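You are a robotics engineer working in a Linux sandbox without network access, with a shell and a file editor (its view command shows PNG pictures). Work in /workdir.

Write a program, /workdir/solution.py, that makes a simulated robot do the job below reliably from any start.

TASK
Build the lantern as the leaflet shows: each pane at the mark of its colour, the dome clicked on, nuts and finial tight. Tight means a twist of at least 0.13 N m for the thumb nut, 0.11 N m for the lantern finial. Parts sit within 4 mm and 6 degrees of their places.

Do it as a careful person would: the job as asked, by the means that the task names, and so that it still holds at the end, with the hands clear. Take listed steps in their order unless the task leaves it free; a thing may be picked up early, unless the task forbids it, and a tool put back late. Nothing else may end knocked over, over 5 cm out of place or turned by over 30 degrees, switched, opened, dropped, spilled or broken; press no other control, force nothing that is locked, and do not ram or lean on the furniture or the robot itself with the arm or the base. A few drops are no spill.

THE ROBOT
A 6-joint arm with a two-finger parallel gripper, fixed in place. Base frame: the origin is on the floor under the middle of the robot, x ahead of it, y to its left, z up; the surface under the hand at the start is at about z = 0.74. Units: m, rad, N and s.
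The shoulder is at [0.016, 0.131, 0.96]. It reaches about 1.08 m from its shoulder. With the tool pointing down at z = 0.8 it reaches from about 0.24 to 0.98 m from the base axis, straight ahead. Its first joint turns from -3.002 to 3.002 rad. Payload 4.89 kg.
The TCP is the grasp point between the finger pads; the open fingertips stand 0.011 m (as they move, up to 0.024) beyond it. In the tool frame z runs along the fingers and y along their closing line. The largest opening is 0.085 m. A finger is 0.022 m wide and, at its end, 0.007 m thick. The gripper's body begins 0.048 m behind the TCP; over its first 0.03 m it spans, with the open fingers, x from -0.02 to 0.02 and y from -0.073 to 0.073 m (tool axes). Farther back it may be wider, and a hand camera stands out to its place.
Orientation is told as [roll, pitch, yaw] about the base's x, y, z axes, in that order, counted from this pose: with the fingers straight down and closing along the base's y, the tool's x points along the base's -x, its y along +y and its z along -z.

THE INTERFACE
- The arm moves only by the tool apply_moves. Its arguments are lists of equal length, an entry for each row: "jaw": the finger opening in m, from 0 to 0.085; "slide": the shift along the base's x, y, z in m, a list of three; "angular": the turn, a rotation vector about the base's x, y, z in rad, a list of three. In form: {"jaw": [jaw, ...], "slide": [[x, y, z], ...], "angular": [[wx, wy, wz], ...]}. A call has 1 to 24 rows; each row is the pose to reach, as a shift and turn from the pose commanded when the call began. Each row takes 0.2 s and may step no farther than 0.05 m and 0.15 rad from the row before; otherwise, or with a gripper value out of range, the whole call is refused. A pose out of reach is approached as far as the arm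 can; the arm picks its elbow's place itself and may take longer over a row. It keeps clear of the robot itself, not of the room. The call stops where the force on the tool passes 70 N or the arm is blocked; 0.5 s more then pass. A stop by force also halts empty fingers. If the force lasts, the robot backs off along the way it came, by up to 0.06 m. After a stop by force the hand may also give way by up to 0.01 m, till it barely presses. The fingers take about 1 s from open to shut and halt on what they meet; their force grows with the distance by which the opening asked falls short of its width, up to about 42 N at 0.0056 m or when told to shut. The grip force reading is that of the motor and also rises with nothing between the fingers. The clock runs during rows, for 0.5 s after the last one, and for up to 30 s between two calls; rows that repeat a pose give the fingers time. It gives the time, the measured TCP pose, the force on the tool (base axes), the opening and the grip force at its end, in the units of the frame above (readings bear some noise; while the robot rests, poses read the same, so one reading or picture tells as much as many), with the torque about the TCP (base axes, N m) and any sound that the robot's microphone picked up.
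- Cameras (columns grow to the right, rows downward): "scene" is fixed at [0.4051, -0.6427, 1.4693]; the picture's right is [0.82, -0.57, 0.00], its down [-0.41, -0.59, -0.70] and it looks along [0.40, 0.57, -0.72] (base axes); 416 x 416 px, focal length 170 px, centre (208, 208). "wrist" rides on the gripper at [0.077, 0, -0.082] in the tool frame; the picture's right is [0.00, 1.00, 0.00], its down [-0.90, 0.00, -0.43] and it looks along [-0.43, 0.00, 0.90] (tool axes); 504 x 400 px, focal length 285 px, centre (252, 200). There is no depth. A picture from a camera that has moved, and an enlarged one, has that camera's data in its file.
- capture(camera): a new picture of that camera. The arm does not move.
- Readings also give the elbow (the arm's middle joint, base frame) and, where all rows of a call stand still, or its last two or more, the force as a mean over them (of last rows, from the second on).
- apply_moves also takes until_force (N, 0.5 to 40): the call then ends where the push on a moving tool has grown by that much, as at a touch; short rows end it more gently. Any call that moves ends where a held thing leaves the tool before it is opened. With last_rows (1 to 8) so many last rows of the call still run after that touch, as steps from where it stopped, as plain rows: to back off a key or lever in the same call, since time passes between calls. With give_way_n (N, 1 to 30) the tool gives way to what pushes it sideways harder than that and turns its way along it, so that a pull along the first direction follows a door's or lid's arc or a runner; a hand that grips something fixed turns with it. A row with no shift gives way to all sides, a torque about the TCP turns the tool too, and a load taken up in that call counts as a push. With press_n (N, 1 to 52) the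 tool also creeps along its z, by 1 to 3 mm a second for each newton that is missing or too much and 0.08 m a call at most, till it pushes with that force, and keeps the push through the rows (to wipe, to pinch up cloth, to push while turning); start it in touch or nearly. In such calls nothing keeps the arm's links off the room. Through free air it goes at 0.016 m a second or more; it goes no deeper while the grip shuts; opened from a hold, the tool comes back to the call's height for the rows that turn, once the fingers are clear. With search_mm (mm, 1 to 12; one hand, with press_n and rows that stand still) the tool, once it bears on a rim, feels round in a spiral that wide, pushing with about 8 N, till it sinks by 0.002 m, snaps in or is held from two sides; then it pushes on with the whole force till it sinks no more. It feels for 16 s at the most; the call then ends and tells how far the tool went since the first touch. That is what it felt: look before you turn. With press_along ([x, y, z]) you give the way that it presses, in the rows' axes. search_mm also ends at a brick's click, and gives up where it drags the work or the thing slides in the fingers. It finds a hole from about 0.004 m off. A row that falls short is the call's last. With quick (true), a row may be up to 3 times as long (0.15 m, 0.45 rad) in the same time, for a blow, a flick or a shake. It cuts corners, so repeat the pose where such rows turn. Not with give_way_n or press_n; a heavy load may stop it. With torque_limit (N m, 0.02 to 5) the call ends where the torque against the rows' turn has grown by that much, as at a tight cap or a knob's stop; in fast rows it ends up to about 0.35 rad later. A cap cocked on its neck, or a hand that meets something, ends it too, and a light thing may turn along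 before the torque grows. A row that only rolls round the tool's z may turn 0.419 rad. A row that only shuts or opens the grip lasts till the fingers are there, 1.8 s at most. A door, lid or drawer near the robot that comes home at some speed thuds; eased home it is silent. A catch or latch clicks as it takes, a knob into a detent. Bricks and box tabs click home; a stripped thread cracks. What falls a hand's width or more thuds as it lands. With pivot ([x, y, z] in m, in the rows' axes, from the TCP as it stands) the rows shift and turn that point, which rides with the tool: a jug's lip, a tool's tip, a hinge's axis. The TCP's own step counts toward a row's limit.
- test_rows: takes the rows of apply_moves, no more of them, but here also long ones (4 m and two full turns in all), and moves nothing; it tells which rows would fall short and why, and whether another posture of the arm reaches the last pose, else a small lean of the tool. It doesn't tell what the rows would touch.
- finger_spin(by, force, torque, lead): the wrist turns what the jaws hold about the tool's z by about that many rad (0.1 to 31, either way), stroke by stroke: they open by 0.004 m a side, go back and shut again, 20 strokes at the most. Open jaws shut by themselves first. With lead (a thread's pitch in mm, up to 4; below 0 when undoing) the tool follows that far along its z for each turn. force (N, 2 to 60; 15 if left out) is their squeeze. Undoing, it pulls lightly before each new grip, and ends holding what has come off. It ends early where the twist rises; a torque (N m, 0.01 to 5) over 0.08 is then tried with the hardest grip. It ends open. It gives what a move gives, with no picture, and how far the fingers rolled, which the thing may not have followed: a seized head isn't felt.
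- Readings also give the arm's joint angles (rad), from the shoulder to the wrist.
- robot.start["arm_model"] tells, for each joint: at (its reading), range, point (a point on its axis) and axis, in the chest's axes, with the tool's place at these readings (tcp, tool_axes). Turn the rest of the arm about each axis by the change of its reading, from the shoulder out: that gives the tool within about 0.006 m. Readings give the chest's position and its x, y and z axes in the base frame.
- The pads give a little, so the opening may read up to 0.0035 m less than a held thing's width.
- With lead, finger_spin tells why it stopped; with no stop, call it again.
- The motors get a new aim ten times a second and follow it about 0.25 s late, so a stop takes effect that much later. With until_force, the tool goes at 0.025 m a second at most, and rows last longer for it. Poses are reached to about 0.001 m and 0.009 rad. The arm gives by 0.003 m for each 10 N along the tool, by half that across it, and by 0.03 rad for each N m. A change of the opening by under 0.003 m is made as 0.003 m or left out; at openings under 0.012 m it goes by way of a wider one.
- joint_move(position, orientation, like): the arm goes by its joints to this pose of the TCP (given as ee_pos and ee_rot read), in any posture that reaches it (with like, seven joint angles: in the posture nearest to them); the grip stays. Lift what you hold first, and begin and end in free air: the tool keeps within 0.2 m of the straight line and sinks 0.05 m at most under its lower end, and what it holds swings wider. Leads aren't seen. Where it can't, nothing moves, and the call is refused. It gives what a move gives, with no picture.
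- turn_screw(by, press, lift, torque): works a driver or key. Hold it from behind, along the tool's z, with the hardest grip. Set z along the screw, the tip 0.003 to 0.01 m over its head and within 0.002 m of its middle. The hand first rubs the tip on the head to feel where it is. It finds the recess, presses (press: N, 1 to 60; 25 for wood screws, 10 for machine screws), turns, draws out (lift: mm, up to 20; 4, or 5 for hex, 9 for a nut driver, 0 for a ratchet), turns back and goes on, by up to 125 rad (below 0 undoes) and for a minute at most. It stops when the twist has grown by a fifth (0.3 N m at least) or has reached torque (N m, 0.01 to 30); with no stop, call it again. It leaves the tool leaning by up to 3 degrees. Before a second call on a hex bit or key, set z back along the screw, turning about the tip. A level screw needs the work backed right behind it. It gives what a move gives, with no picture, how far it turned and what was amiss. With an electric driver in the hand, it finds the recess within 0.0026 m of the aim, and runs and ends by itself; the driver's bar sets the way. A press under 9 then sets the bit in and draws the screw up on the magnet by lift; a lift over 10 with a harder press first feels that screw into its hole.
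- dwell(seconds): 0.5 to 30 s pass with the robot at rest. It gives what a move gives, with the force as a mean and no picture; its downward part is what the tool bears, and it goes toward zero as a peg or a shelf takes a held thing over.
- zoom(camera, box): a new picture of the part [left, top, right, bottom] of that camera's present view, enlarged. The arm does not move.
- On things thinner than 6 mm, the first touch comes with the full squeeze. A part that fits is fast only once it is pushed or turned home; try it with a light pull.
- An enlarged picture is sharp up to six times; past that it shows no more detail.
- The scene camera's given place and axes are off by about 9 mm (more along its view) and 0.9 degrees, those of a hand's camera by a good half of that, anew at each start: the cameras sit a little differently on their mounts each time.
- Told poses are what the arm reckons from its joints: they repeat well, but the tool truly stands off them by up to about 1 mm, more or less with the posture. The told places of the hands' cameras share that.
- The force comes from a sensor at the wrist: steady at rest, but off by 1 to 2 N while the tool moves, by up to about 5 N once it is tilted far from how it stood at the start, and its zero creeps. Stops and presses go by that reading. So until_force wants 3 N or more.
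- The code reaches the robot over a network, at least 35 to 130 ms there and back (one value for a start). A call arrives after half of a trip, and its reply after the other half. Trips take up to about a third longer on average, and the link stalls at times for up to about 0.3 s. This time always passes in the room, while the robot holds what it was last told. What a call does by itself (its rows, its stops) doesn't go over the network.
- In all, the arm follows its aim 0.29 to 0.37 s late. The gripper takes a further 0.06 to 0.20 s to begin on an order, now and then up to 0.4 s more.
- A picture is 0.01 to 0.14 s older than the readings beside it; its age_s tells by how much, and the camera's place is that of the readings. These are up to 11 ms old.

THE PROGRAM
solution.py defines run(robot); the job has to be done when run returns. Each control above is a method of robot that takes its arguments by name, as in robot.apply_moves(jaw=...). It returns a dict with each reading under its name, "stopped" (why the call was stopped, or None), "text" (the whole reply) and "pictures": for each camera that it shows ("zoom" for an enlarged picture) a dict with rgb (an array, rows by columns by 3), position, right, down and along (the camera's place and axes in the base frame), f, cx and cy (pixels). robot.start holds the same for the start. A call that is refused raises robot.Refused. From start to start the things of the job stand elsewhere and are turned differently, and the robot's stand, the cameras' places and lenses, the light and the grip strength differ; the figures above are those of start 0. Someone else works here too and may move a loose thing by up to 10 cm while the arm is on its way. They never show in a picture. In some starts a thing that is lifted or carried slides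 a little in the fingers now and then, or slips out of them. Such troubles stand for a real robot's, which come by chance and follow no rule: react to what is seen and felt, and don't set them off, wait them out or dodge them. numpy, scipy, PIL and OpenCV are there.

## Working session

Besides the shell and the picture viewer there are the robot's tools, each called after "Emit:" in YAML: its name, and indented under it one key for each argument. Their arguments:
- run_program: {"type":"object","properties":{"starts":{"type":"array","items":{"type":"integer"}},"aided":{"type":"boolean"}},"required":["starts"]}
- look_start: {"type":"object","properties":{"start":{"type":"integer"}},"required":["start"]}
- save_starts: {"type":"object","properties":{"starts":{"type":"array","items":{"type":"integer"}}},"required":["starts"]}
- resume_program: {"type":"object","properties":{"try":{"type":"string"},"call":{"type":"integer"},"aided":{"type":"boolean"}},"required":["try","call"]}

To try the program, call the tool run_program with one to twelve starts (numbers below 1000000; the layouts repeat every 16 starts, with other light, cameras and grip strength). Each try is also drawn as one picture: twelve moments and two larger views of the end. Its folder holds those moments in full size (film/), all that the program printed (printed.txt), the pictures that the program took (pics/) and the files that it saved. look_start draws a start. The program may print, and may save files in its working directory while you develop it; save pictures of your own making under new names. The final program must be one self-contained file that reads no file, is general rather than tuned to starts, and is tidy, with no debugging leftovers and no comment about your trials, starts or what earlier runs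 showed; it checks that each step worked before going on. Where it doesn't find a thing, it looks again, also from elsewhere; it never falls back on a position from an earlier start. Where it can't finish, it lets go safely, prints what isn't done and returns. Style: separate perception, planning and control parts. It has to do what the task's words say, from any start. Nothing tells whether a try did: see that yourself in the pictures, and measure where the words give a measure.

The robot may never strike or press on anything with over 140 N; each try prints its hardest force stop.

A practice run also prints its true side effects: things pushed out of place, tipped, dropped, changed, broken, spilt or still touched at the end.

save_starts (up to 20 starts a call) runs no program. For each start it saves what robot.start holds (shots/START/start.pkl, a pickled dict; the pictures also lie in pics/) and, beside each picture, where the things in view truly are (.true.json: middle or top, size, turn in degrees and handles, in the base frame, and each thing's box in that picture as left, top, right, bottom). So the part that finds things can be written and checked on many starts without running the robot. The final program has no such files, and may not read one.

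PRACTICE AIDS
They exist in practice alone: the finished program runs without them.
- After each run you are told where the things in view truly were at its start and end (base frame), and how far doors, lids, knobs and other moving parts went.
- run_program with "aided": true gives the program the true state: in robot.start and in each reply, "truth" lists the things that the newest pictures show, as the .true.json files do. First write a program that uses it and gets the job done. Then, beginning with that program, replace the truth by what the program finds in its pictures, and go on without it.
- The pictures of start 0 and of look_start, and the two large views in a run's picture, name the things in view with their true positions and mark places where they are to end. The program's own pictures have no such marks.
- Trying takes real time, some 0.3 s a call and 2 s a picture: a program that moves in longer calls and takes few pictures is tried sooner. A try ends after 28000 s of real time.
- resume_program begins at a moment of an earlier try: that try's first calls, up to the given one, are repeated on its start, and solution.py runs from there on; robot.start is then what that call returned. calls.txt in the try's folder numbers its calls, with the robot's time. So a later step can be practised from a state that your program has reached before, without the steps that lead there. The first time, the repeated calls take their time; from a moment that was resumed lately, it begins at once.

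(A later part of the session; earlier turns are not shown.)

Emit:
resume_program:
  try: "032_start62"
  call: 55
  aided: true

```text
start 62: the program ran to its end; ended at 766 s after 361 calls; force stops 0; side effects: lantern pane is still touched; picture: runs/034_start62/film.png
truly, at the start (base frame, m): lantern cage middle [0.385, 0.463, 0.807], turned -42.0 degrees; lantern pane middle [0.09, 0.742, 0.798], turned 48.0 degrees; lantern pane middle [0.143, 0.694, 0.798], turned 48.0 degrees; lantern pane middle [0.197, 0.645, 0.798], turned 48.0 degrees; lantern pane middle [0.25, 0.597, 0.798], turned 48.0 degrees; lantern pane middle [0.263, 0.86, 0.798], turned 35.0 degrees; lantern pane middle [0.304, 0.801, 0.798], turned 35.0 degrees; lantern pane middle [0.345, 0.742, 0.798], turned 35.0 degrees; lantern pane middle [0.386, 0.682, 0.798], turned 35.0 degrees; candle holder middle [0.562, 0.567, 0.774], turned 29.0 degrees; short candle middle [0.532, 0.617, 0.769], turned -153.0 degrees; lantern crown middle [0.501, 0.253, 0.75], turned 17.0 degrees; lantern dome middle [0.76, 0.425, 0.804], turned 122.0 degrees; pane holder middle [0.17, 0.669, 0.755], turned -42.0 degrees
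truly, at the end (base frame, m): lantern cage middle [0.385, 0.463, 0.807], turned -42.0 degrees; lantern pane middle [0.101, 0.732, 1.145], turned -132.0 degrees; lantern pane middle [0.139, 0.693, 0.798], turned -132.0 degrees; lantern pane middle [0.192, 0.643, 0.798], turned 48.0 degrees; lantern pane middle [0.251, 0.595, 0.798], turned 48.0 degrees; lantern pane middle [0.304, 0.801, 0.798], turned 35.0 degrees; lantern pane middle [0.345, 0.742, 0.798], turned 35.0 degrees; lantern pane middle [0.386, 0.682, 0.798], turned 35.0 degrees; candle holder middle [0.562, 0.567, 0.774], turned 29.0 degrees; short candle middle [0.532, 0.617, 0.769], turned -153.0 degrees; lantern crown middle [0.501, 0.253, 0.75], turned 17.0 degrees; lantern dome middle [0.76, 0.425, 0.804], turned 122.0 degrees; pane holder middle [0.169, 0.669, 0.755], turned -42.0 degrees
While clearing away: the arm stopped short (None).
While clearing away: the arm stopped short (None).
While clearing away: the arm stopped short (None).
While clearing away: the arm stopped short (None).
```

```bash
cd /workdir/runs; grep -v -E "refit rack|DROPPED|forced drop|SEARCH|heard" 034_start62/trace.txt | cut -c1-170 | sed 's/array//g' | head -100
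```

```text
[55] --- t=98 []
[55]   grasp blue pane [0.198 0.645 0.746] lean 0 w 4
[64]      true-held [-1.2 -0.5 -2. ] tilt 0 yaw -0.2
[83]   find_pane (([0.2318, 0.4352, 0.7396]), ([ 1.,  0., -0.])) [([0.232, 0.436, 0.742], 90, 111.0)]
[83]   found blue pane [0.186 0.416 0.74 ] upright False
[83]   grasp blue pane [0.186 0.416 0.74 ] lean 90 w 52
[86]   refit blue pane [0.  0.8 0. ] r[-0. -0. -0.] 1.00 236
[92]      true-held [ 0.3  0.  -1.9] tilt 90 yaw 11.3
[94]      true-held [ 1.4  1.5 -1.2] tilt 90 yaw 27.3
[98]   lower 0.7 [0.3 0.4 0.9]
[100]   grasp blue pane [0.176 0.434 0.74 ] lean 65 w 52
[102]   refit blue pane [0.3 2.  0. ] r[ 0.  -0.  -0.2] 1.00 231
[107]      true-held [ 0.4  1.3 -2. ] tilt 90 yaw -25.6
[113]      true-held [-3.  -0.9 -1.1] tilt 1 yaw -0.0
[116]   lower 20.3 [0.4 3.1 3.6]
[123]      true-held [-3.1  0.3 -0.5] tilt 1 yaw 0.4
[127]   lower -0.8 [0.2 2.9 3.3]
[129]   grasp blue pane [0.195 0.645 0.746] lean 0 w 4
[138]      true-held [-3.1 -0.2 -3.3] tilt 0 yaw 0.2
[142]      true-held [-2.6 -0.7 -2.7] tilt 0 yaw 0.2
[145]   lower 19.9 [0.5 0.6 0.2]
[151]      true-held [-3.8 -0.7 -2.5] tilt 1 yaw 0.2
[153]   lower 20.6 [0.2 0.1 0.2]
[157]   lower 20.3 [0.5 0.4 0.2]
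[160]   lower 20.2 [ 0.4  0.3 -0.1]
[163]   lower 20.4 [0.4 0.3 0.4]
[168]   lower -0.4 [0.5 0.1 0.4]
[170] --- t=295 []
[170]   grasp red pane [0.139 0.696 0.746] lean 0 w 4
[178]      true-held [ 8.8 -0.4 -2.6] tilt 0 yaw 0.1
[183] TROUBLE there is no clear way
[183]   grasp red pane [ 0.47  -0.04   0.898] lean 0 w 4
[187]   refit red pane [ -8. -10.   0.] r[0. 0. 0.] 0.00 0
[189]   refit red pane [-8.3 -8.5  0. ] r[-0.   0.   1.3] 0.20 42
[191]   refit red pane [-12.  10.   0.] r[ 0.  -0.  -2.9] 0.17 29
[206]   find_pane (([ 0.505 , -0.0544,  0.7396]), ([-1., -0., -0.])) [([0.506, -0.054, 0.742], 90, 41.0)]
[206]   found red pane [ 0.538 -0.017  0.74 ] upright False
[206]   grasp red pane [ 0.538 -0.017  0.74 ] lean 65 w 52
[209]   refit red pane [0.6 0.5 0. ] r[ 0. -0.  0.] 0.75 177
[215]      true-held [ 1.3  0.5 -1.9] tilt 90 yaw 2.8
[230]      true-held [-3.1  0.4 -1.5] tilt 0 yaw 0.2
[233]   lower -0.6 [1.1 2.9 3. ]
[235]   grasp red pane [0.14  0.695 0.746] lean 0 w 4
[244]      true-held [ 6.3 -0.4 -2.7] tilt 0 yaw 0.3
[248]      true-held [ 5.8 -0.6 -2.2] tilt 1 yaw 0.3
[252]   lower -0.3 [0.4 0.3 0.1]
[254] --- t=462 []
[254]   grasp yellow pane [0.243 0.603 0.746] lean 0 w 4
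[257]   grasp yellow pane [0.249 0.597 0.746] lean 0 w 4
[265]      true-held [-0.3 -0.3 -1.9] tilt 0 yaw 0.3
[281]   find_pane (([0.4566, 0.6602, 0.7396]), ([-1.,  0.,  0.])) [([0.457, 0.662, 0.742], 90, -38.0)]
[281]   found yellow pane [0.426 0.621 0.74 ] upright False
[281]   grasp yellow pane [0.426 0.621 0.74 ] lean 65 w 52
[284]   refit yellow pane [-0.6 -0.3  0. ] r[-0. -0.  0.] 1.00 228
[290]      true-held [-1.3 -0.1 -2.8] tilt 90 yaw -11.3
[297]      true-held [-2.8  0.4 -1.5] tilt 0 yaw -0.1
[301]   lower -0.3 [1.2 3.4 3.4]
[303]   grasp yellow pane [0.251 0.594 0.746] lean 0 w 4
[311]      true-held [ 3.6 -0.5 -2.4] tilt 0 yaw 0.2
[315]      true-held [ 2.6 -0.8 -2.9] tilt 0 yaw -0.3
[318]   lower 20.9 [0.  0.9 0.6]
[322]      true-held [ 2.8 -1.3 -2.6] tilt 0 yaw 0.4
[326]   lower 0.1 [0.2 0.6 0. ]
[328] --- t=590 []
[328]   grasp green pane [0.088 0.742 0.746] lean 0 w 4
[337]      true-held [-0.4 -0.6 -3.4] tilt 0 yaw 0.3
[355]   find_pane (([0.2397, 0.6737, 0.7576]), ([-0.934,  0.014,  0.356])) [([0.239, 0.674, 0.758], 71, 48.0)]
[355]   found green pane [0.272 0.707 0.74 ] upright False
[355]   grasp green pane [0.272 0.707 0.74 ] lean 75 w 52
[358]   refit green pane [-1.3 -0.8  0. ] r[-0.  -0.   0.5] 0.70 103
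[364]      true-held [-1.7 -0.4 -0.6] tilt 71 yaw -0.5
[374] TROUBLE there is no clear way
[377] TROUBLE there is no clear way
[377] FAILED pane
[385] TROUBLE the arm stopped short (None)
[386] TROUBLE the arm stopped short (None)
[386] --- t=703 []
[388] TROUBLE there is no clear way
[391] TROUBLE there is no clear way
[399] TROUBLE the arm stopped short (None)
[399] FAILED pane
[400] TROUBLE the arm stopped short (None)
[401] --- t=734 []
[403] TROUBLE there is no clear way
[406] TROUBLE there is no clear way
[414] TROUBLE the arm stopped short (None)
[414] FAILED pane
[415] TROUBLE the arm stopped short (None)
[416] --- t=766 end
[416] END
```

```bash
cd /workdir && wc -l src/* && cat build.sh && cat src/a_common.py src/a_models.py
```

```text
   151 src/a_common.py
   205 src/a_models.py
   449 src/b_find.py
   420 src/b_view.py
    92 src/c_kin.py
   319 src/c_plan.py
   121 src/d_hand.py
   486 src/e_job.py
   152 src/f_steps.py
  2395 total
#!/bin/bash
# build.sh [final | extra.py]
cd /workdir; S=$(ls src/*.py | sort)
S="src/a_common.py src/a_models.py src/b_view.py src/b_find.py src/c_kin.py src/c_plan.py src/d_hand.py $(ls src/e_*.py src/f_*.py 2>/dev/null)"
if [ "$1" = final ]; then cat $S > solution.py; else cat $S dev/rec.py dev/trace.py $1 dev/tail.py > solution.py; fi
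python3 -m pyflakes solution.py 2>/dev/null | grep -v imported; python3 -c "import ast;ast.parse(open('solution.py').read())"
"""Builds the lantern as its leaflet shows: candle holder, candle, eight panes,
crown, four nuts, dome, bead and finial.

Parts of this file: geometry and part models, perception, planning, control,
and the steps of the job. Poses are 4 x 4 matrices in the base frame; units are
m, rad and N.
"""
from dataclasses import dataclass, replace
from functools import cached_property, partial

import cv2
import numpy as np
from scipy import ndimage
from scipy.optimize import linear_sum_assignment
from scipy.spatial import ConvexHull, cKDTree
from scipy.spatial.transform import Rotation

MM = 1e-3
DEG = np.pi / 180
UP = np.array([0.0, 0.0, 1.0])


class Trouble(Exception):
    """A step did not work."""


# ======================================================================
# Geometry
# ======================================================================

def unit(v):
    return v / np.maximum(np.linalg.norm(v, axis=-1, keepdims=True), 1e-12)


def wrap(angle, period=2 * np.pi):
    return (angle + period / 2) % period - period / 2


def level(angle):
    """The level unit vector of that bearing."""
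    return np.array([np.cos(angle), np.sin(angle), 0.0])


def bearing(v):
    return np.arctan2(v[1], v[0])


def rotation(vector):
    return Rotation.from_rotvec(vector).as_matrix()


def rotation_vector(matrix):
    return Rotation.from_matrix(matrix).as_rotvec()


def rotation_between(a, b):
    """The shortest rotation vector that takes direction a to direction b."""
    axis = np.cross(a, b)
    return unit(axis) * np.arctan2(np.linalg.norm(axis), a @ b)


def pose(position=(0, 0, 0), axes=None):
    result = np.eye(4)
    result[:3, 3] = position
    if axes is not None:
        result[:3, :3] = axes
    return result


def standing(position, yaw=0.0):
    return pose(position, rotation(UP * yaw))


def shifted(p, shift):
    return pose(p[:3, 3] + shift, p[:3, :3])


def drawn_back(tool, distance):
    return shifted(tool, -distance * tool[:3, 2])


def inverse(p):
    return pose(-p[:3, :3].T @ p[:3, 3], p[:3, :3].T)


def transform(p, points):
    return np.asarray(points) @ p[:3, :3].T + p[:3, 3]


def lean_of(p):
    """The angle between a pose's z axis and the vertical."""
    return np.arccos(np.clip(p[2, 2], -1, 1))


def blend(a, b, share):
    turn = rotation_vector(b[:3, :3] @ a[:3, :3].T)
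    return pose(a[:3, 3] + share * (b[:3, 3] - a[:3, 3]), rotation(share * turn) @ a[:3, :3])


def apart(a, b):
    """How far two poses differ, with a turn counted at 0.15 m from its axis."""
    turn = rotation_vector(b[:3, :3] @ a[:3, :3].T)
    return max(np.linalg.norm(b[:3, 3] - a[:3, 3]), 0.15 * np.linalg.norm(turn))


def straight(a, b, step=0.02):
    """Poses on the straight way from a to b."""
    return [blend(a, b, share) for share in np.linspace(0, 1, 2 + int(apart(a, b) / step))]


FINGERS_DOWN = np.diag([-1.0, 1.0, -1.0])


def tool_axes(yaw, lean=0.0):
    """Fingers down at this yaw, then leant about their closing line so that
    they point ahead (away from the camera's side) by that angle."""
    return rotation(UP * yaw) @ rotation([0, -lean, 0]) @ FINGERS_DOWN


def circle(radius, z=0.0, centre=(0.0, 0.0), count=48, phase=0.0):
    a = phase + np.arange(count) * 2 * np.pi / count
    return np.stack([centre[0] + radius * np.cos(a), centre[1] + radius * np.sin(a),
                     np.full(count, z)], axis=1)


def box(xs, ys, zs):
    return np.array([[x, y, z] for x in xs for y in ys for z in zs], float)


def planes_of(solid):
    """The faces of a convex solid, as rows of outward normal and offset."""
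    return thinned(ConvexHull(solid).equations, 1e-4)


def is_hidden(points, eye, solids_planes):
    """For each point, whether its line to the eye runs through one of these convex solids."""
    hidden = np.zeros(len(points), bool)
    for planes in solids_planes:
        outside = points @ planes[:, :3].T + planes[:, 3] + 0.15 * MM
        rate = (eye - points) @ planes[:, :3].T
        crossing = -outside / np.where(abs(rate) < 1e-9, 1e-9, rate)
        enters = np.where(rate < -1e-9, crossing, 0).max(axis=1)
        leaves = np.where(rate > -1e-9, crossing, 1).min(axis=1)
        hidden |= enters < leaves
    return hidden


def thinned(points, spacing):
    return points[np.unique(np.round(points / spacing).astype(int), axis=0, return_index=True)[1]]


# ======================================================================
# Models of the parts and of the hand
# ======================================================================

@dataclass(eq=False)
class Shape:
    """A part as a union of convex solids, with its origin in the middle of its foot."""
    name: str
    finish: str
    solids: list
    creases: tuple = ()     # lines along which its surface folds
    windows: tuple = ()     # pairs of rims between which the background shows
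    is_round: bool = True
    grip: tuple = None      # in mm: width, height of the pads' hold, how far the tips go past it
    tilts: tuple = (90 * DEG,)      # of its axis, when it lies on its side

    @cached_property
    def vertices(self):
        return np.vstack(self.solids)

    @cached_property
    def height(self):
        return self.vertices[:, 2].max()

    @cached_property
    def radius(self):
        return np.linalg.norm(self.vertices[:, :2], axis=1).max()

    @cached_property
    def planes(self):
        return [planes_of(solid) for solid in self.solids]

    @cached_property
    def surface(self):
        """Points all over the part, some 4 mm apart."""
        points = []
        for solid in self.solids:
            for a, b, c in solid[ConvexHull(solid).simplices]:
                count = 2 + int(max(np.linalg.norm(b - a), np.linalg.norm(c - a)) / (3 * MM))
                u, v = np.mgrid[0:1:count * 1j, 0:1:count * 1j].reshape(2, -1, 1)
                points.append((a + u * (b - a) + v * (c - a))[(u + v <= 1.001)[:, 0]])
        return thinned(np.vstack(points), 4 * MM)


def turned(*pieces):
    """Solids of revolution, each from its (radius, height) pairs in mm."""
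    return [np.vstack([circle(r * MM, z * MM) for r, z in piece]) for piece in pieces]


def rims(*circles, centre=(0, 0)):
    """Closed level circles from their (radius, height) in mm."""
    return [circle(r * MM, z * MM, centre, 96)[np.r_[0:96, 0]] for r, z in circles]


def slab(length_x, length_y, foot, top):
    return box((-length_x / 2, length_x / 2), (-length_y / 2, length_y / 2), (foot, top)) * MM


def disc(radius, foot, top, centre=(0, 0), count=48, phase=0.0):
    return np.vstack([circle(radius * MM, z * MM, centre, count, phase) for z in (foot, top)])


# The cage: side k faces k * 45 degrees; a post stands between each two sides,
# and every other post has a stud.
SIDE_COLOURS = ("red", "green", "yellow", "blue") * 2
FLOOR_HEIGHT = 20 * MM
POST_HEIGHT, POST_WIDTH = 122 * MM, 23 * MM
STUD_HEIGHT = 135 * MM
SLOT_RADIUS = 74.2 * MM
MARKS = ((63.8 * MM, 5.7 * MM, 16 * MM), (83.8 * MM, 3.2 * MM, 18 * MM))  # radius, half sizes
POSTS = [81.5 * MM * level((22.5 + 45 * k) * DEG) for k in range(8)]
STUDS = POSTS[::2]
THREAD_PITCH_MM = 0.8

RACK_POCKETS = np.array([-108, -36, 36, 108]) * MM
RACK_FLOOR, RACK_HEIGHT, RACK_WALL = 8 * MM, 30 * MM, 19 * MM
CROWN_PLATE, COLLAR_RADIUS = 4 * MM, 47.5 * MM
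SOCKET_DEPTH = 9 * MM
CUP_FLOOR = 50 * MM

CAGE = Shape("cage", "brass", [disc(95.8, 0, 20, count=8, phase=22.5 * DEG)]
             + [disc(10, 20, 122, post, 12) for post in POSTS], is_round=False)
STUD = Shape("stud", "steel", turned([(2.5, 0), (2.5, 31.8), (1.55, 33)]), rims((1.55, 33)))
# The sides of the crown's plate mirror the table, so its top face alone is modelled.
CROWN = Shape("crown", "brass", [disc(78, 3.7, 4, count=96), disc(49, 4, 20, count=96)]
              + [disc(9 if k % 2 else 12, 3.7, 4, post, 32) for k, post in enumerate(POSTS)],
              rims((49, 20), (46, 20)) + [rims((3.4, 4), centre=stud)[0] for stud in STUDS],
              windows=[np.split(disc(46, 0, 20, count=96), 2)], is_round=False)
RACK = Shape("rack", "wood", [slab(56, 288, 0, 8), slab(19, 288, 8, 30)], is_round=False)
RACK_LOAD = slab(12, 290, 30, 112)      # the room that a rack's panes may take
PANE = Shape("pane", "glass", [slab(4, 52, 0, 100)], is_round=False, grip=(4, 90, 12))
PANE_END_FOR_END = pose(PANE.height * UP, rotation([np.pi, 0, 0]))
HOLDER = Shape("candle holder", "brass", turned(
    [(16.5, 0), (16.5, 11.5), (6, 18)], [(6, 18), (6, 40)], [(6, 40), (16, 46), (16, 68)]),
    rims((16.5, 11.5), (16, 68), (12.3, 68)), grip=(32, 59, 8))
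CANDLE = Shape("candle", "wax", turned([(10.25, 0), (10.25, 54), (3, 58)]),
               rims((10.25, 54)), grip=(20.5, 44, 10))
NUT = Shape("thumb nut", "brass", turned([(10, 0), (10, 13), (9.2, 17), (4, 23)]),
            rims((10, 13), (4, 23)), grip=(20, 9, 6))
BEAD = Shape("bead", "green", turned([(9, 0), (14, 7), (14, 17), (9, 24)]),
             rims((9, 0), (4.4, 0), (9, 24), (4.4, 24)), grip=(28, 12, 7), tilts=(90 * DEG, 56 * DEG))
FINIAL = Shape("finial", "brass", turned([(10, 0), (12, 3), (12, 13), (7, 21)], [(7, 21), (1, 36)]),
               rims((12, 13)), grip=(24, 9, 6), tilts=(90 * DEG, 115 * DEG))
DOME = Shape("dome", "brass", turned(
    [(54.5, 0), (54.5, 12)],
    [(53, 12), (56, 19), (58.7, 30), (56.8, 37), (50.6, 48), (36, 60), (19, 68)],
    [(19, 68), (11, 76)], [(11, 76), (11, 96)], [(2.5, 96), (2.5, 127.6), (1.55, 128.8)]),
    rims((11, 96)), grip=(22, 87, 8))


SMALL_PARTS = (HOLDER, CANDLE, NUT, BEAD, FINIAL)
KIT = [CROWN, DOME, RACK, RACK, HOLDER, CANDLE, BEAD, FINIAL] + [NUT] * 4
NOMINAL_TABLE_HEIGHT = 0.74


@dataclass(eq=False)
class Thing:
    """One part and where it is."""
    shape: Shape
    pose: np.ndarray
    colour: str = None
    seat: "Thing" = None    # what carries it: a rack or the cage

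    @property
    def position(self):
        return self.pose[:3, 3]

    @property
    def middle(self):
        return transform(self.pose, self.shape.height / 2 * UP)

    @property
    def vertices(self):
        return transform(self.pose, self.shape.vertices)

    @property
    def yaw(self):
        return bearing(self.pose[:3, 0])

    @property
    def upright(self):
        return lean_of(self.pose) < 20 * DEG

    @property
    def solids(self):
        return [transform(self.pose, solid) for solid in self.shape.solids]

    @property
    def root(self):
        """The thing on the table that carries this one, or this one itself."""
        return self.seat.root if self.seat else self

    def __str__(self):
        return f"{self.colour} {self.shape.name}" if self.colour else self.shape.name


def surround(thing, margin):
    """Points round a thing, that far from it."""
    return np.vstack([thing.vertices + shift for shift in circle(margin, count=4)])


def pocket_pose(rack, index):
    return rack.pose @ pose([0, RACK_POCKETS[index], RACK_FLOOR])


def slot_pose(cage, side):
    angle = side * 45 * DEG
    return cage.pose @ standing(SLOT_RADIUS * level(angle) + FLOOR_HEIGHT * UP, angle)


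def stud_poses(cage):
    return [cage.pose @ pose(stud + (STUD_HEIGHT - STUD.height) * UP) for stud in STUDS]


def resting(shape, point, direction, tilt):
    """The pose of a part that touches the table with its foot's middle above the point
    and its axis tilted in that direction."""
    axes = rotation(UP * direction) @ rotation([0, tilt, 0])
    return pose(point - (shape.vertices @ axes[2]).min() * UP, axes)


# The hand camera's nominal place in the tool frame; its axes are right, down, along.
CAMERA_MOUNT = pose([0.077, 0.0, -0.0808],
                    rotation([0, -25.49 * DEG, 0]) @ rotation(UP * 90 * DEG))
PAD_HALF_WIDTH = 11 * MM


def fingertip_depth(opening):
    """How far the fingertips stand beyond the TCP; they swing on links."""
    link = 57 * MM
    return 24 * MM - link + np.sqrt(link ** 2 - (opening / 2 - 6 * MM) ** 2)


def finger_solids(opening):
    """Pads, their backs and their links, in the tool frame."""
    y, tip = opening / 2 / MM, fingertip_depth(opening) / MM
    one_side = [
        box((-11, 11), (y, y + 7), (tip - 38, tip)),
        box((-8, 8), (y + 7, y + 14), (tip - 38, tip - 9)),
        np.vstack([box((-14, 14), (y, y + 20), [tip - 34]),
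                   box((-20, 20), (0.3 * y, 62 + 0.26 * y), [-50]),
                   box((-14, 14), [56 + 0.4 * y], [-33 - 0.25 * y])])]
    return [solid * [MM, side * MM, MM] for solid in one_side for side in (-1, 1)]
```

```bash
cd /workdir && cat src/b_view.py
```

```text
# ======================================================================
# Perception
# ======================================================================

def ramp(x, zero, one):
    return np.clip((x - zero) / (one - zero), 0, 1).astype(np.float32)


def sample(image, pixels):
    """Interpolated values of an image at an array of (column, row) places."""
    flat = np.clip(pixels.reshape(-1, 2) - 0.5, -9, 9999).astype(np.float32)
    count = len(flat)
    flat = np.vstack([flat, np.zeros((1000 - count % 1000, 2), np.float32)]).reshape(-1, 1000, 2)
    values = cv2.remap(image, flat, None, cv2.INTER_LINEAR, borderMode=cv2.BORDER_REPLICATE)
    return values.reshape((-1,) + image.shape[2:])[:count].reshape(pixels.shape[:-1] + image.shape[2:])


class Camera:
    """What is learnt about a camera: how it truly sits, and how blue it shows the table."""

    def __init__(self):
        self.correction = np.eye(4)
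        self.table_blueness = 0.17

    def learn_table_colour(self, views):
        values = np.concatenate([view.blueness()[view.rgb[..., 2] > 40][::7] for view in views])
        self.table_blueness = np.median(values[values > 0.08])


class View:
    """One picture, with its geometry and its colour maps."""

    def __init__(self, picture, camera, opening=None):
        self.rgb = np.asarray(picture["rgb"], np.uint8)
        self.f, self.centre = picture["f"], np.array([picture["cx"], picture["cy"]])
        u, _, vt = np.linalg.svd(np.stack([picture[k] for k in ("right", "down", "along")], axis=1))
        self.told = pose(picture["position"], u @ vt)
        self.size = np.array(self.rgb.shape[1::-1])
        self.camera, self.opening = camera, opening
        self.load = []      # the solids of a held part

    @property
    def pose(self):
        return self.told @ self.camera.correction

    @property
    def tool(self):
        return self.told @ inverse(CAMERA_MOUNT)

    def project(self, points, camera_pose=None):
        q = transform(inverse(self.pose if camera_pose is None else camera_pose), points)
        return self.centre + self.f * q[..., :2] / np.maximum(q[..., 2:], 5 * MM)

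    def on_plane(self, pixels, z):
        rays = np.c_[(pixels - self.centre) / self.f, np.ones(len(pixels))] @ self.pose[:3, :3].T
        eye = self.pose[:3, 3]
        return eye + rays * ((z - eye[2]) / np.minimum(rays[:, 2:], -0.05))

    def scale(self, point):
        """Pixels per metre at that point."""
        return self.f / max(transform(inverse(self.pose), point)[2], 0.02)

    def cover(self, solids, margin=0):
        """The mask of the pixels that these solids hide."""
        mask = np.zeros(self.rgb.shape[:2], np.uint8)
        for solid in solids:
            corners = np.clip(self.project(solid) - 0.5, -4000, 4000).round().astype(np.int32)
            cv2.fillConvexPoly(mask, cv2.convexHull(corners), 1)
        if margin:
            mask = cv2.dilate(mask, cv2.getStructuringElement(cv2.MORPH_ELLIPSE, (2 * margin + 1,) * 2))
        return mask.astype(np.float32)

    @cached_property
    def finger_distance(self):
        """For each pixel, how many pixels it is from the fingers."""
        fingers = self.cover([transform(self.tool, solid) for solid in finger_solids(self.opening)])
        distance = cv2.distanceTransform(1 - fingers.astype(np.uint8), cv2.DIST_L2, 3)
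        return np.minimum(distance, 255).astype(np.uint8)

    def clear(self, solids=(), finger_margin=2 * MM):
        """The mask of the pixels hidden neither by the fingers and their load nor by these solids."""
        mask = 1 - self.cover(list(solids) + self.load, 2)
        mask *= self.finger_distance > min(finger_margin * self.scale(self.tool[:3, 3]), 200)
        mask[:3] = mask[-3:] = mask[:, :3] = mask[:, -3:] = 0
        return mask

    def smooth(self):
        return cv2.GaussianBlur(self.rgb.astype(np.float32), (0, 0), 0.8)

    def blueness(self):
        r, g, b = cv2.split(self.smooth())
        rest = np.maximum(r, g)
        return (b - rest) / (b + rest + 16)

    @cached_property
    def maps(self):
        r, g, b = cv2.split(self.smooth())
        blueness, usual = self.blueness(), self.camera.table_blueness
        warmth = (r - b) / (r + b + 16)
        hue = (g - b) / np.maximum(r - b, 1)    # 0 for red, 1 for yellow
        bluish = ramp(blueness, 0.25 * usual, 0.6 * usual)
        blue = ramp(blueness, 1.7 * usual, 2.1 * usual)
        green = ramp((g - r) / (g + r + 16), 0.05, 0.2) * ramp(blueness, 0.04, -0.02)
        warm = ramp(warmth, 0.0, 0.15)
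        table = bluish * (1 - blue)
        most, least = np.maximum(np.maximum(r, g), b), np.minimum(np.minimum(r, g), b)
        tinted = ramp((most - least) / (most + 16), 0.15, 0.35)
        maps = {
            "table": table, "part": 1 - table, "bluish": bluish, "blue": blue, "green": green,
            "red": ramp(warmth, 0.15, 0.3) * ramp(hue, 0.52, 0.37),
            "yellow": ramp(warmth, 0.25, 0.45) * ramp(hue, 0.55, 0.7) * (1 - green),
            "brass": warm * ramp(hue, 0.3, 0.45) * (1 - green),
            "wood": warm * (1 - green), "steel": 1 - tinted, "tinted": tinted,
            "wax": (1 - bluish) * (1 - warm) * (1 - green) * ramp(g, 35, 60)}
        return {name: (255 * values + 0.5).astype(np.uint8) for name, values in maps.items()}

    def likeness(self, name, pixels=None):
        """How much these pixels, or all, look like the table, a part, a material or a colour: 0 to 1."""
        return (self.maps[name] if pixels is None else sample(self.maps[name], pixels)) / np.float32(255)


@dataclass
class Edges:
    """Points on a model's edges as one view should show them."""
    view: View
    points: np.ndarray      # in the base frame
    normals: np.ndarray     # outward, in the picture
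    sides: tuple = None     # what is expected inside and outside the edge, if that is known
    mirrors: bool = False   # whether the inside may mirror the outside

    def where(self, keep):
        return replace(self, points=self.points[keep], normals=self.normals[keep])

    def within(self, mask):
        """The points that the mask leaves, thinned out where they crowd."""
        kept = self.where(sample(mask, self.view.project(self.points)) > 0.9)
        cells = (self.view.project(kept.points) // 2).astype(int)
        return kept.where(np.unique(cells, axis=0, return_index=True)[1])

    def evidence(self, shifts, gap):
        """For each shift of the model, how many points have the expected two sides."""
        pixels = self.view.project(self.points + shifts[:, None])
        step = gap * self.normals
        if self.sides is None:
            left, here, right = sample(self.view.smooth(), np.stack([pixels - step, pixels, pixels + step]))
            return ramp((abs(left - here) + abs(right - here)).max(axis=2), 4, 20).sum(axis=1)
        inner, outer = self.sides
        return (self.view.likeness(inner, pixels - step) * self.view.likeness(outer, pixels + step)).sum(axis=1)

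    def measure(self, reach):
        """The best edge along each normal: its pixel, and whether there is one."""
        expected = self.view.project(self.points)
        steps = np.arange(-np.ceil(reach) - 5, np.ceil(reach) + 5.1, 0.5)
        line = expected[:, None] + steps[:, None] * self.normals[:, None]
        along = self.normals[:, None, ::-1] * [1, -1]
        colours = sample(self.view.rgb.astype(np.float32), np.stack([line - along, line, line + along])).mean(axis=0)
        slope = 2 * np.linalg.norm(ndimage.gaussian_filter1d(colours, 2, axis=1, order=1), axis=2)
        support = 1.0
        if self.sides:
            inner, outer = (ndimage.uniform_filter1d(self.view.likeness(side, line), 5, axis=1)
                            for side in self.sides)
            support = np.maximum(inner[:, 4:-16], 0.4 * self.mirrors) * outer[:, 16:-4]
        before, here, after = slope[:, 9:-11], slope[:, 10:-10], slope[:, 11:-9]
        offsets = steps[10:-10]
        is_edge = (here >= before) & (here > after) & (here > 2.5) & (support > 0.3)
        score = is_edge * support * np.sqrt(here) / (1 + (offsets / (reach + 1)) ** 2)
        best = (np.arange(len(score)), score.argmax(axis=1))
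        bend = np.minimum(before[best] - 2 * here[best] + after[best], -1e-6)
        offset = offsets[best[1]] + np.clip(0.25 * (before[best] - after[best]) / bend, -0.5, 0.5)
        return expected + offset[:, None] * self.normals, is_edge[best]


class Contour:
    """The outline of a convex solid in a view."""

    def __init__(self, view, solid):
        pixels = view.project(solid)
        order = cv2.convexHull(pixels.astype(np.float32), returnPoints=False)[:, 0]
        self.corners, self.pixels = solid[order], pixels[order]
        sides = np.roll(self.pixels, -1, axis=0) - self.pixels
        self.lengths = np.linalg.norm(sides, axis=1) + 1e-9
        self.normals = unit(sides[:, ::-1] * [1, -1])

    def contains(self, pixels):
        return (pixels @ self.normals.T < (self.pixels * self.normals).sum(axis=1)).all(axis=1)

    def samples(self, spacing):
        ends = np.cumsum(self.lengths)
        at = np.arange(spacing / 2, ends[-1], spacing)
        side = np.searchsorted(ends, at)
        left = ((ends[side] - at) / self.lengths[side])[:, None]
        following = np.roll(self.corners, -1, axis=0)
        return left * self.corners[side] + (1 - left) * following[side], self.normals[side]


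CLOSE_SCALE = 1.3 / MM     # from this scale on, a picture shows creases and reflections


def edge_spacing(view, shape, at):
    return np.clip(view.scale(at[:3, 3]) * max(shape.radius, shape.height / 2) / 30, 2.0, 4.0)


def outline_edges(view, shape, at, sides=("part", "table")):
    """The silhouette of a shape."""
    spacing = edge_spacing(view, shape, at)
    contours = [Contour(view, transform(at, solid)) for solid in shape.solids]
    points, normals = [], []
    for contour in contours:
        p, n = contour.samples(spacing)
        outside = view.project(p) + 0.3 * n
        keep = ~np.any([other.contains(outside) for other in contours], axis=0)
        points.append(p[keep])
        normals.append(n[keep])
    for rims in shape.windows:
        pair = [Contour(view, transform(at, rim)) for rim in rims]
        for contour, other in (pair, pair[::-1]):
            p, n = contour.samples(spacing)
            keep = other.contains(view.project(p))
            points.append(p[keep])
            normals.append(-n[keep])
    return Edges(view, np.vstack(points), np.vstack(normals), sides,
                 shape.finish == "brass" and view.scale(at[:3, 3]) > CLOSE_SCALE)


def crease_edges(view, shape, at):
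    """The creases of a shape that it turns to the camera."""
    spacing = edge_spacing(view, shape, at)
    points, normals = [np.zeros((0, 3))], [np.zeros((0, 2))]
    for line in shape.creases:
        steps = np.diff(view.project(transform(at, line)), axis=0)
        marks = np.r_[0, np.cumsum(np.linalg.norm(steps, axis=1) + 1e-9)]
        count = max(6, int(marks[-1] / spacing))
        places = (np.arange(count) + 0.5) / count * marks[-1]
        points.append(np.stack([np.interp(places, marks, line[:, k]) for k in range(3)], axis=1))
        normals.append(unit(steps[np.searchsorted(marks, places) - 1, ::-1] * [1, -1]))
    points = np.vstack(points)
    hidden = is_hidden(points, (inverse(at) @ view.pose)[:3, 3], shape.planes)
    return Edges(view, transform(at, points), np.vstack(normals)).where(~hidden)


def visible_edges(view, shape, at, blockers):
    """The silhouette and creases of a shape before any background. blockers holds the
    planes of the solids that may hide it."""
    frame = np.pad(np.ones(view.size[::-1] - 6, np.float32), 3)
    both = [outline_edges(view, shape, at, None).within(frame), crease_edges(view, shape, at).within(frame)]
    return [edges.where(~is_hidden(edges.points, view.pose[:3, 3], blockers)) for edges in both]


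def mark_edges(view, at, clear):
    """The borders of the cage's marks; the yellow ones differ too little from brass."""
    result = []
    for colour, looks in (("red", "red"), ("green", "green"), ("blue", "bluish")):
        points, normals = [], []
        for side in np.flatnonzero(np.array(SIDE_COLOURS) == colour):
            for radius, half_x, half_y in MARKS:
                mark = box((radius - half_x, radius + half_x), (-half_y, half_y), [FLOOR_HEIGHT])
                mark = transform(at @ standing((0, 0, 0), side * 45 * DEG), mark)
                p, n = Contour(view, mark).samples(2.5 * MM * view.scale(mark[0]))
                points.append(p)
                normals.append(n)
        result.append(Edges(view, np.vstack(points), np.vstack(normals), (looks, "brass")).within(clear))
    return result


def motion(twist):
    return pose(twist[3:], rotation(twist[:3]))


def solve(residuals, x, spread, tolerance, weight):
    """Robust Gauss-Newton steps. spread is how far each unknown is expected to be from
    zero; an unknown with no spread stays fixed."""
    x, free = x.copy(), np.flatnonzero(spread)
    for _ in range(4):
        r = residuals(x)
        slopes = np.stack([(residuals(x + 1e-6 * np.eye(len(x))[k]) - r) / 1e-6 for k in free], 1)
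        w = weight / (1 + (r / tolerance) ** 2) ** 2
        prior = 1 / spread[free] ** 2
        x[free] -= np.linalg.solve(slopes.T @ (w[:, None] * slopes) + np.diag(prior),
                                   slopes.T @ (w * r) + prior * x[free])
    return x


@dataclass
class Fit:
    pose: np.ndarray
    share: float    # of the model's visible edge points, those that the pictures bear out
    count: int      # and their number


def fit_edges(edges_at, start, spread, reach, frame=None):
    """Moves a model till its edges lie on those of the pictures.

    edges_at(pose) gives the model's Edges. spread holds the expected turns and shifts
    in frame (by default the base's axes at the model's origin). reach is how far the
    edges may be off at first."""
    frame = pose(start[:3, 3]) if frame is None else frame
    twist, current, share, count = np.zeros(6), start, 0.0, 0
    for distance in np.geomspace(reach, 0.7 * MM, 4):
        matches, total = [], 0
        for edges in edges_at(current):
            total += len(edges.points)
            if len(edges.points):
                scale = edges.view.scale(current[:3, 3])
                pixels, found = edges.measure(max(2.0, distance * scale))
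                matches.append((edges.view, transform(inverse(current), edges.points[found]),
                                pixels[found], edges.normals[found] / max(1.0, 0.4 * MM * scale),
                                min(distance * scale, distance / (0.4 * MM))))
        found = sum(len(match[1]) for match in matches)
        if found < 8:
            return Fit(start, 0.0, 0)

        def moved(x):
            return frame @ motion(x) @ inverse(frame) @ start

        def residuals(x):
            at = moved(x)
            return np.concatenate([((view.project(transform(at, points)) - pixels) * n).sum(axis=1)
                                   for view, points, pixels, n, _ in matches])

        tolerance = max(1.2, 0.7 * max(match[4] for match in matches))
        twist = solve(residuals, twist, np.array(spread, float), tolerance, min(1.0, 80 / found))
        current, count = moved(twist), int((abs(residuals(twist)) < 1.2).sum())
        share = count / total
    return Fit(current, share, count)


def best_shift(edges, centre, shifts, step):
    """Of these shifts, about step apart, the one that the pictures bear out best, and
    the share of the edge points that do."""
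    edges = [e for e in edges if len(e.points)]
    if not edges:
        return np.zeros(3), 0.0
    votes = sum(e.evidence(shifts, max(1.5, 0.8 * step * e.view.scale(centre))) for e in edges)
    share = votes / sum(len(e.points) for e in edges)
    lengths = np.linalg.norm(shifts, axis=1)
    best = np.argmax(share - 0.02 * lengths / max(lengths.max(), step))
    return shifts[best], share[best]


def fit_level(edges_at, guesses, radius, turns, finest=1.5 * MM):
    """Fits a model at a known height, within radius of one of the guesses."""
    step = max(radius / 6, finest)
    grid = np.arange(-round(radius / step), round(radius / step) + 1) * step
    tried = [(best_shift(edges_at(at), at[:3, 3], box(grid, grid, [0]), step), at) for at in guesses]
    (shift, _), at = max(tried, key=lambda entry: entry[0][1])
    return fit_edges(edges_at, shifted(at, shift), (0, 0, 10 * DEG * turns, 0.02, 0.02, 0), 1.5 * step + MM)


def fit_on_table(views, shape, guesses, radius, hidden_by=()):
    """Fits the best of these poses of a shape that rests on the table."""
    masks = [view.clear(hidden_by) for view in views]

    def edges_at(at):
        edges = [outline_edges(view, shape, at).within(clear) for view, clear in zip(views, masks)]
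        return edges + [crease_edges(view, shape, at).within(clear) for view, clear in zip(views, masks)
                        if view.scale(at[:3, 3]) > CLOSE_SCALE]

    return fit_level(edges_at, guesses, radius, not shape.is_round or lean_of(guesses[0]) > 20 * DEG)


def fit_raised(view, shape, guess, radius, hidden_by=()):
    """Fits a shape that stands on the lantern."""
    blockers, clear = [planes_of(solid) for solid in hidden_by], view.clear()

    def edges_at(at):
        return [edges.within(clear) for edges in visible_edges(view, shape, at, blockers)]

    if shape is not STUD:
        return fit_level(edges_at, [guess], radius, not shape.is_round, 0.5 * MM)
    # A stud's thread is full of edges; its grey colour tells its outline from them.
    outline, tip = edges_at(guess)
    grid = np.arange(-radius, radius, 0.3 * MM)
    shift, _ = best_shift([outline, tip] + 2 * [replace(outline, sides=("steel", "tinted"))],
                          guess[:3, 3], box(grid, grid, [0]), 0.4 * MM)
    return fit_edges(edges_at, shifted(guess, shift), (0, 0, 0, 0.02, 0.02, 0), 0.7 * MM)


def fit_cage(views, guesses, radius, hidden_by=(), carried=()):
    """Fits the best of these poses of the cage by its marks. hidden_by holds solids
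    that stay where they are, carried those that go with the cage, in its frame."""
    def edges_at(at):
        own = [transform(at, solid) for solid in CAGE.solids[1:] + list(carried)]
        return [e for view in views for e in mark_edges(view, at, view.clear(own + list(hidden_by)))]

    return fit_level(edges_at, guesses, radius, True)


def calibrate(camera, views, cage_pose):
    """Finds how the hand camera truly sits from views of the cage from many sides.
    Returns the cage's refined pose."""
    matches = []
    for view in views:
        fit = fit_cage([view], [cage_pose @ standing((0, 0, 0), a * DEG) for a in (-3, 0, 3)], 0.02)
        clear = view.clear([transform(fit.pose, s) for s in CAGE.solids[1:]], 8 * MM)
        fit = fit_edges(lambda at: mark_edges(view, at, clear), fit.pose, [0.05] * 3 + [0.02] * 3, 2 * MM)
        parts = [(e.points, e.normals) + e.measure(2.5) for e in mark_edges(view, fit.pose, clear)
                 if len(e.points)]
        if fit.count >= 60:
            points, normals, pixels, found = (np.concatenate(p) for p in zip(*parts))
            matches.append((view, transform(inverse(fit.pose), points[found]), pixels[found], normals[found]))
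    if len(matches) < len(views) - 1:
        raise Trouble("the cage's marks do not show")

    def cage_at(x):
        return pose(x[6:9]) @ cage_pose @ standing((0, 0, 0), x[9])

    def errors(x):
        return [((view.project(transform(cage_at(x), points), view.told @ motion(x[:6])) - pixels)
                 * normals).sum(axis=1) for view, points, pixels, normals in matches]

    x, spread = np.zeros(10), np.array([0.01] * 3 + [4 * MM] * 3 + [0.02, 0.02, 0, 0.1])
    for tolerance in (50, 10, 3):
        x = solve(lambda y: np.concatenate(errors(y)), x, spread, tolerance, 0.2)
    if max(np.percentile(abs(e), 70) / view.scale(cage_pose[:3, 3])
           for e, (view, *_) in zip(errors(x), matches)) > 0.8 * MM:
        raise Trouble("the views of the cage disagree")
    camera.correction = motion(x[:6])
    return cage_at(x)
```

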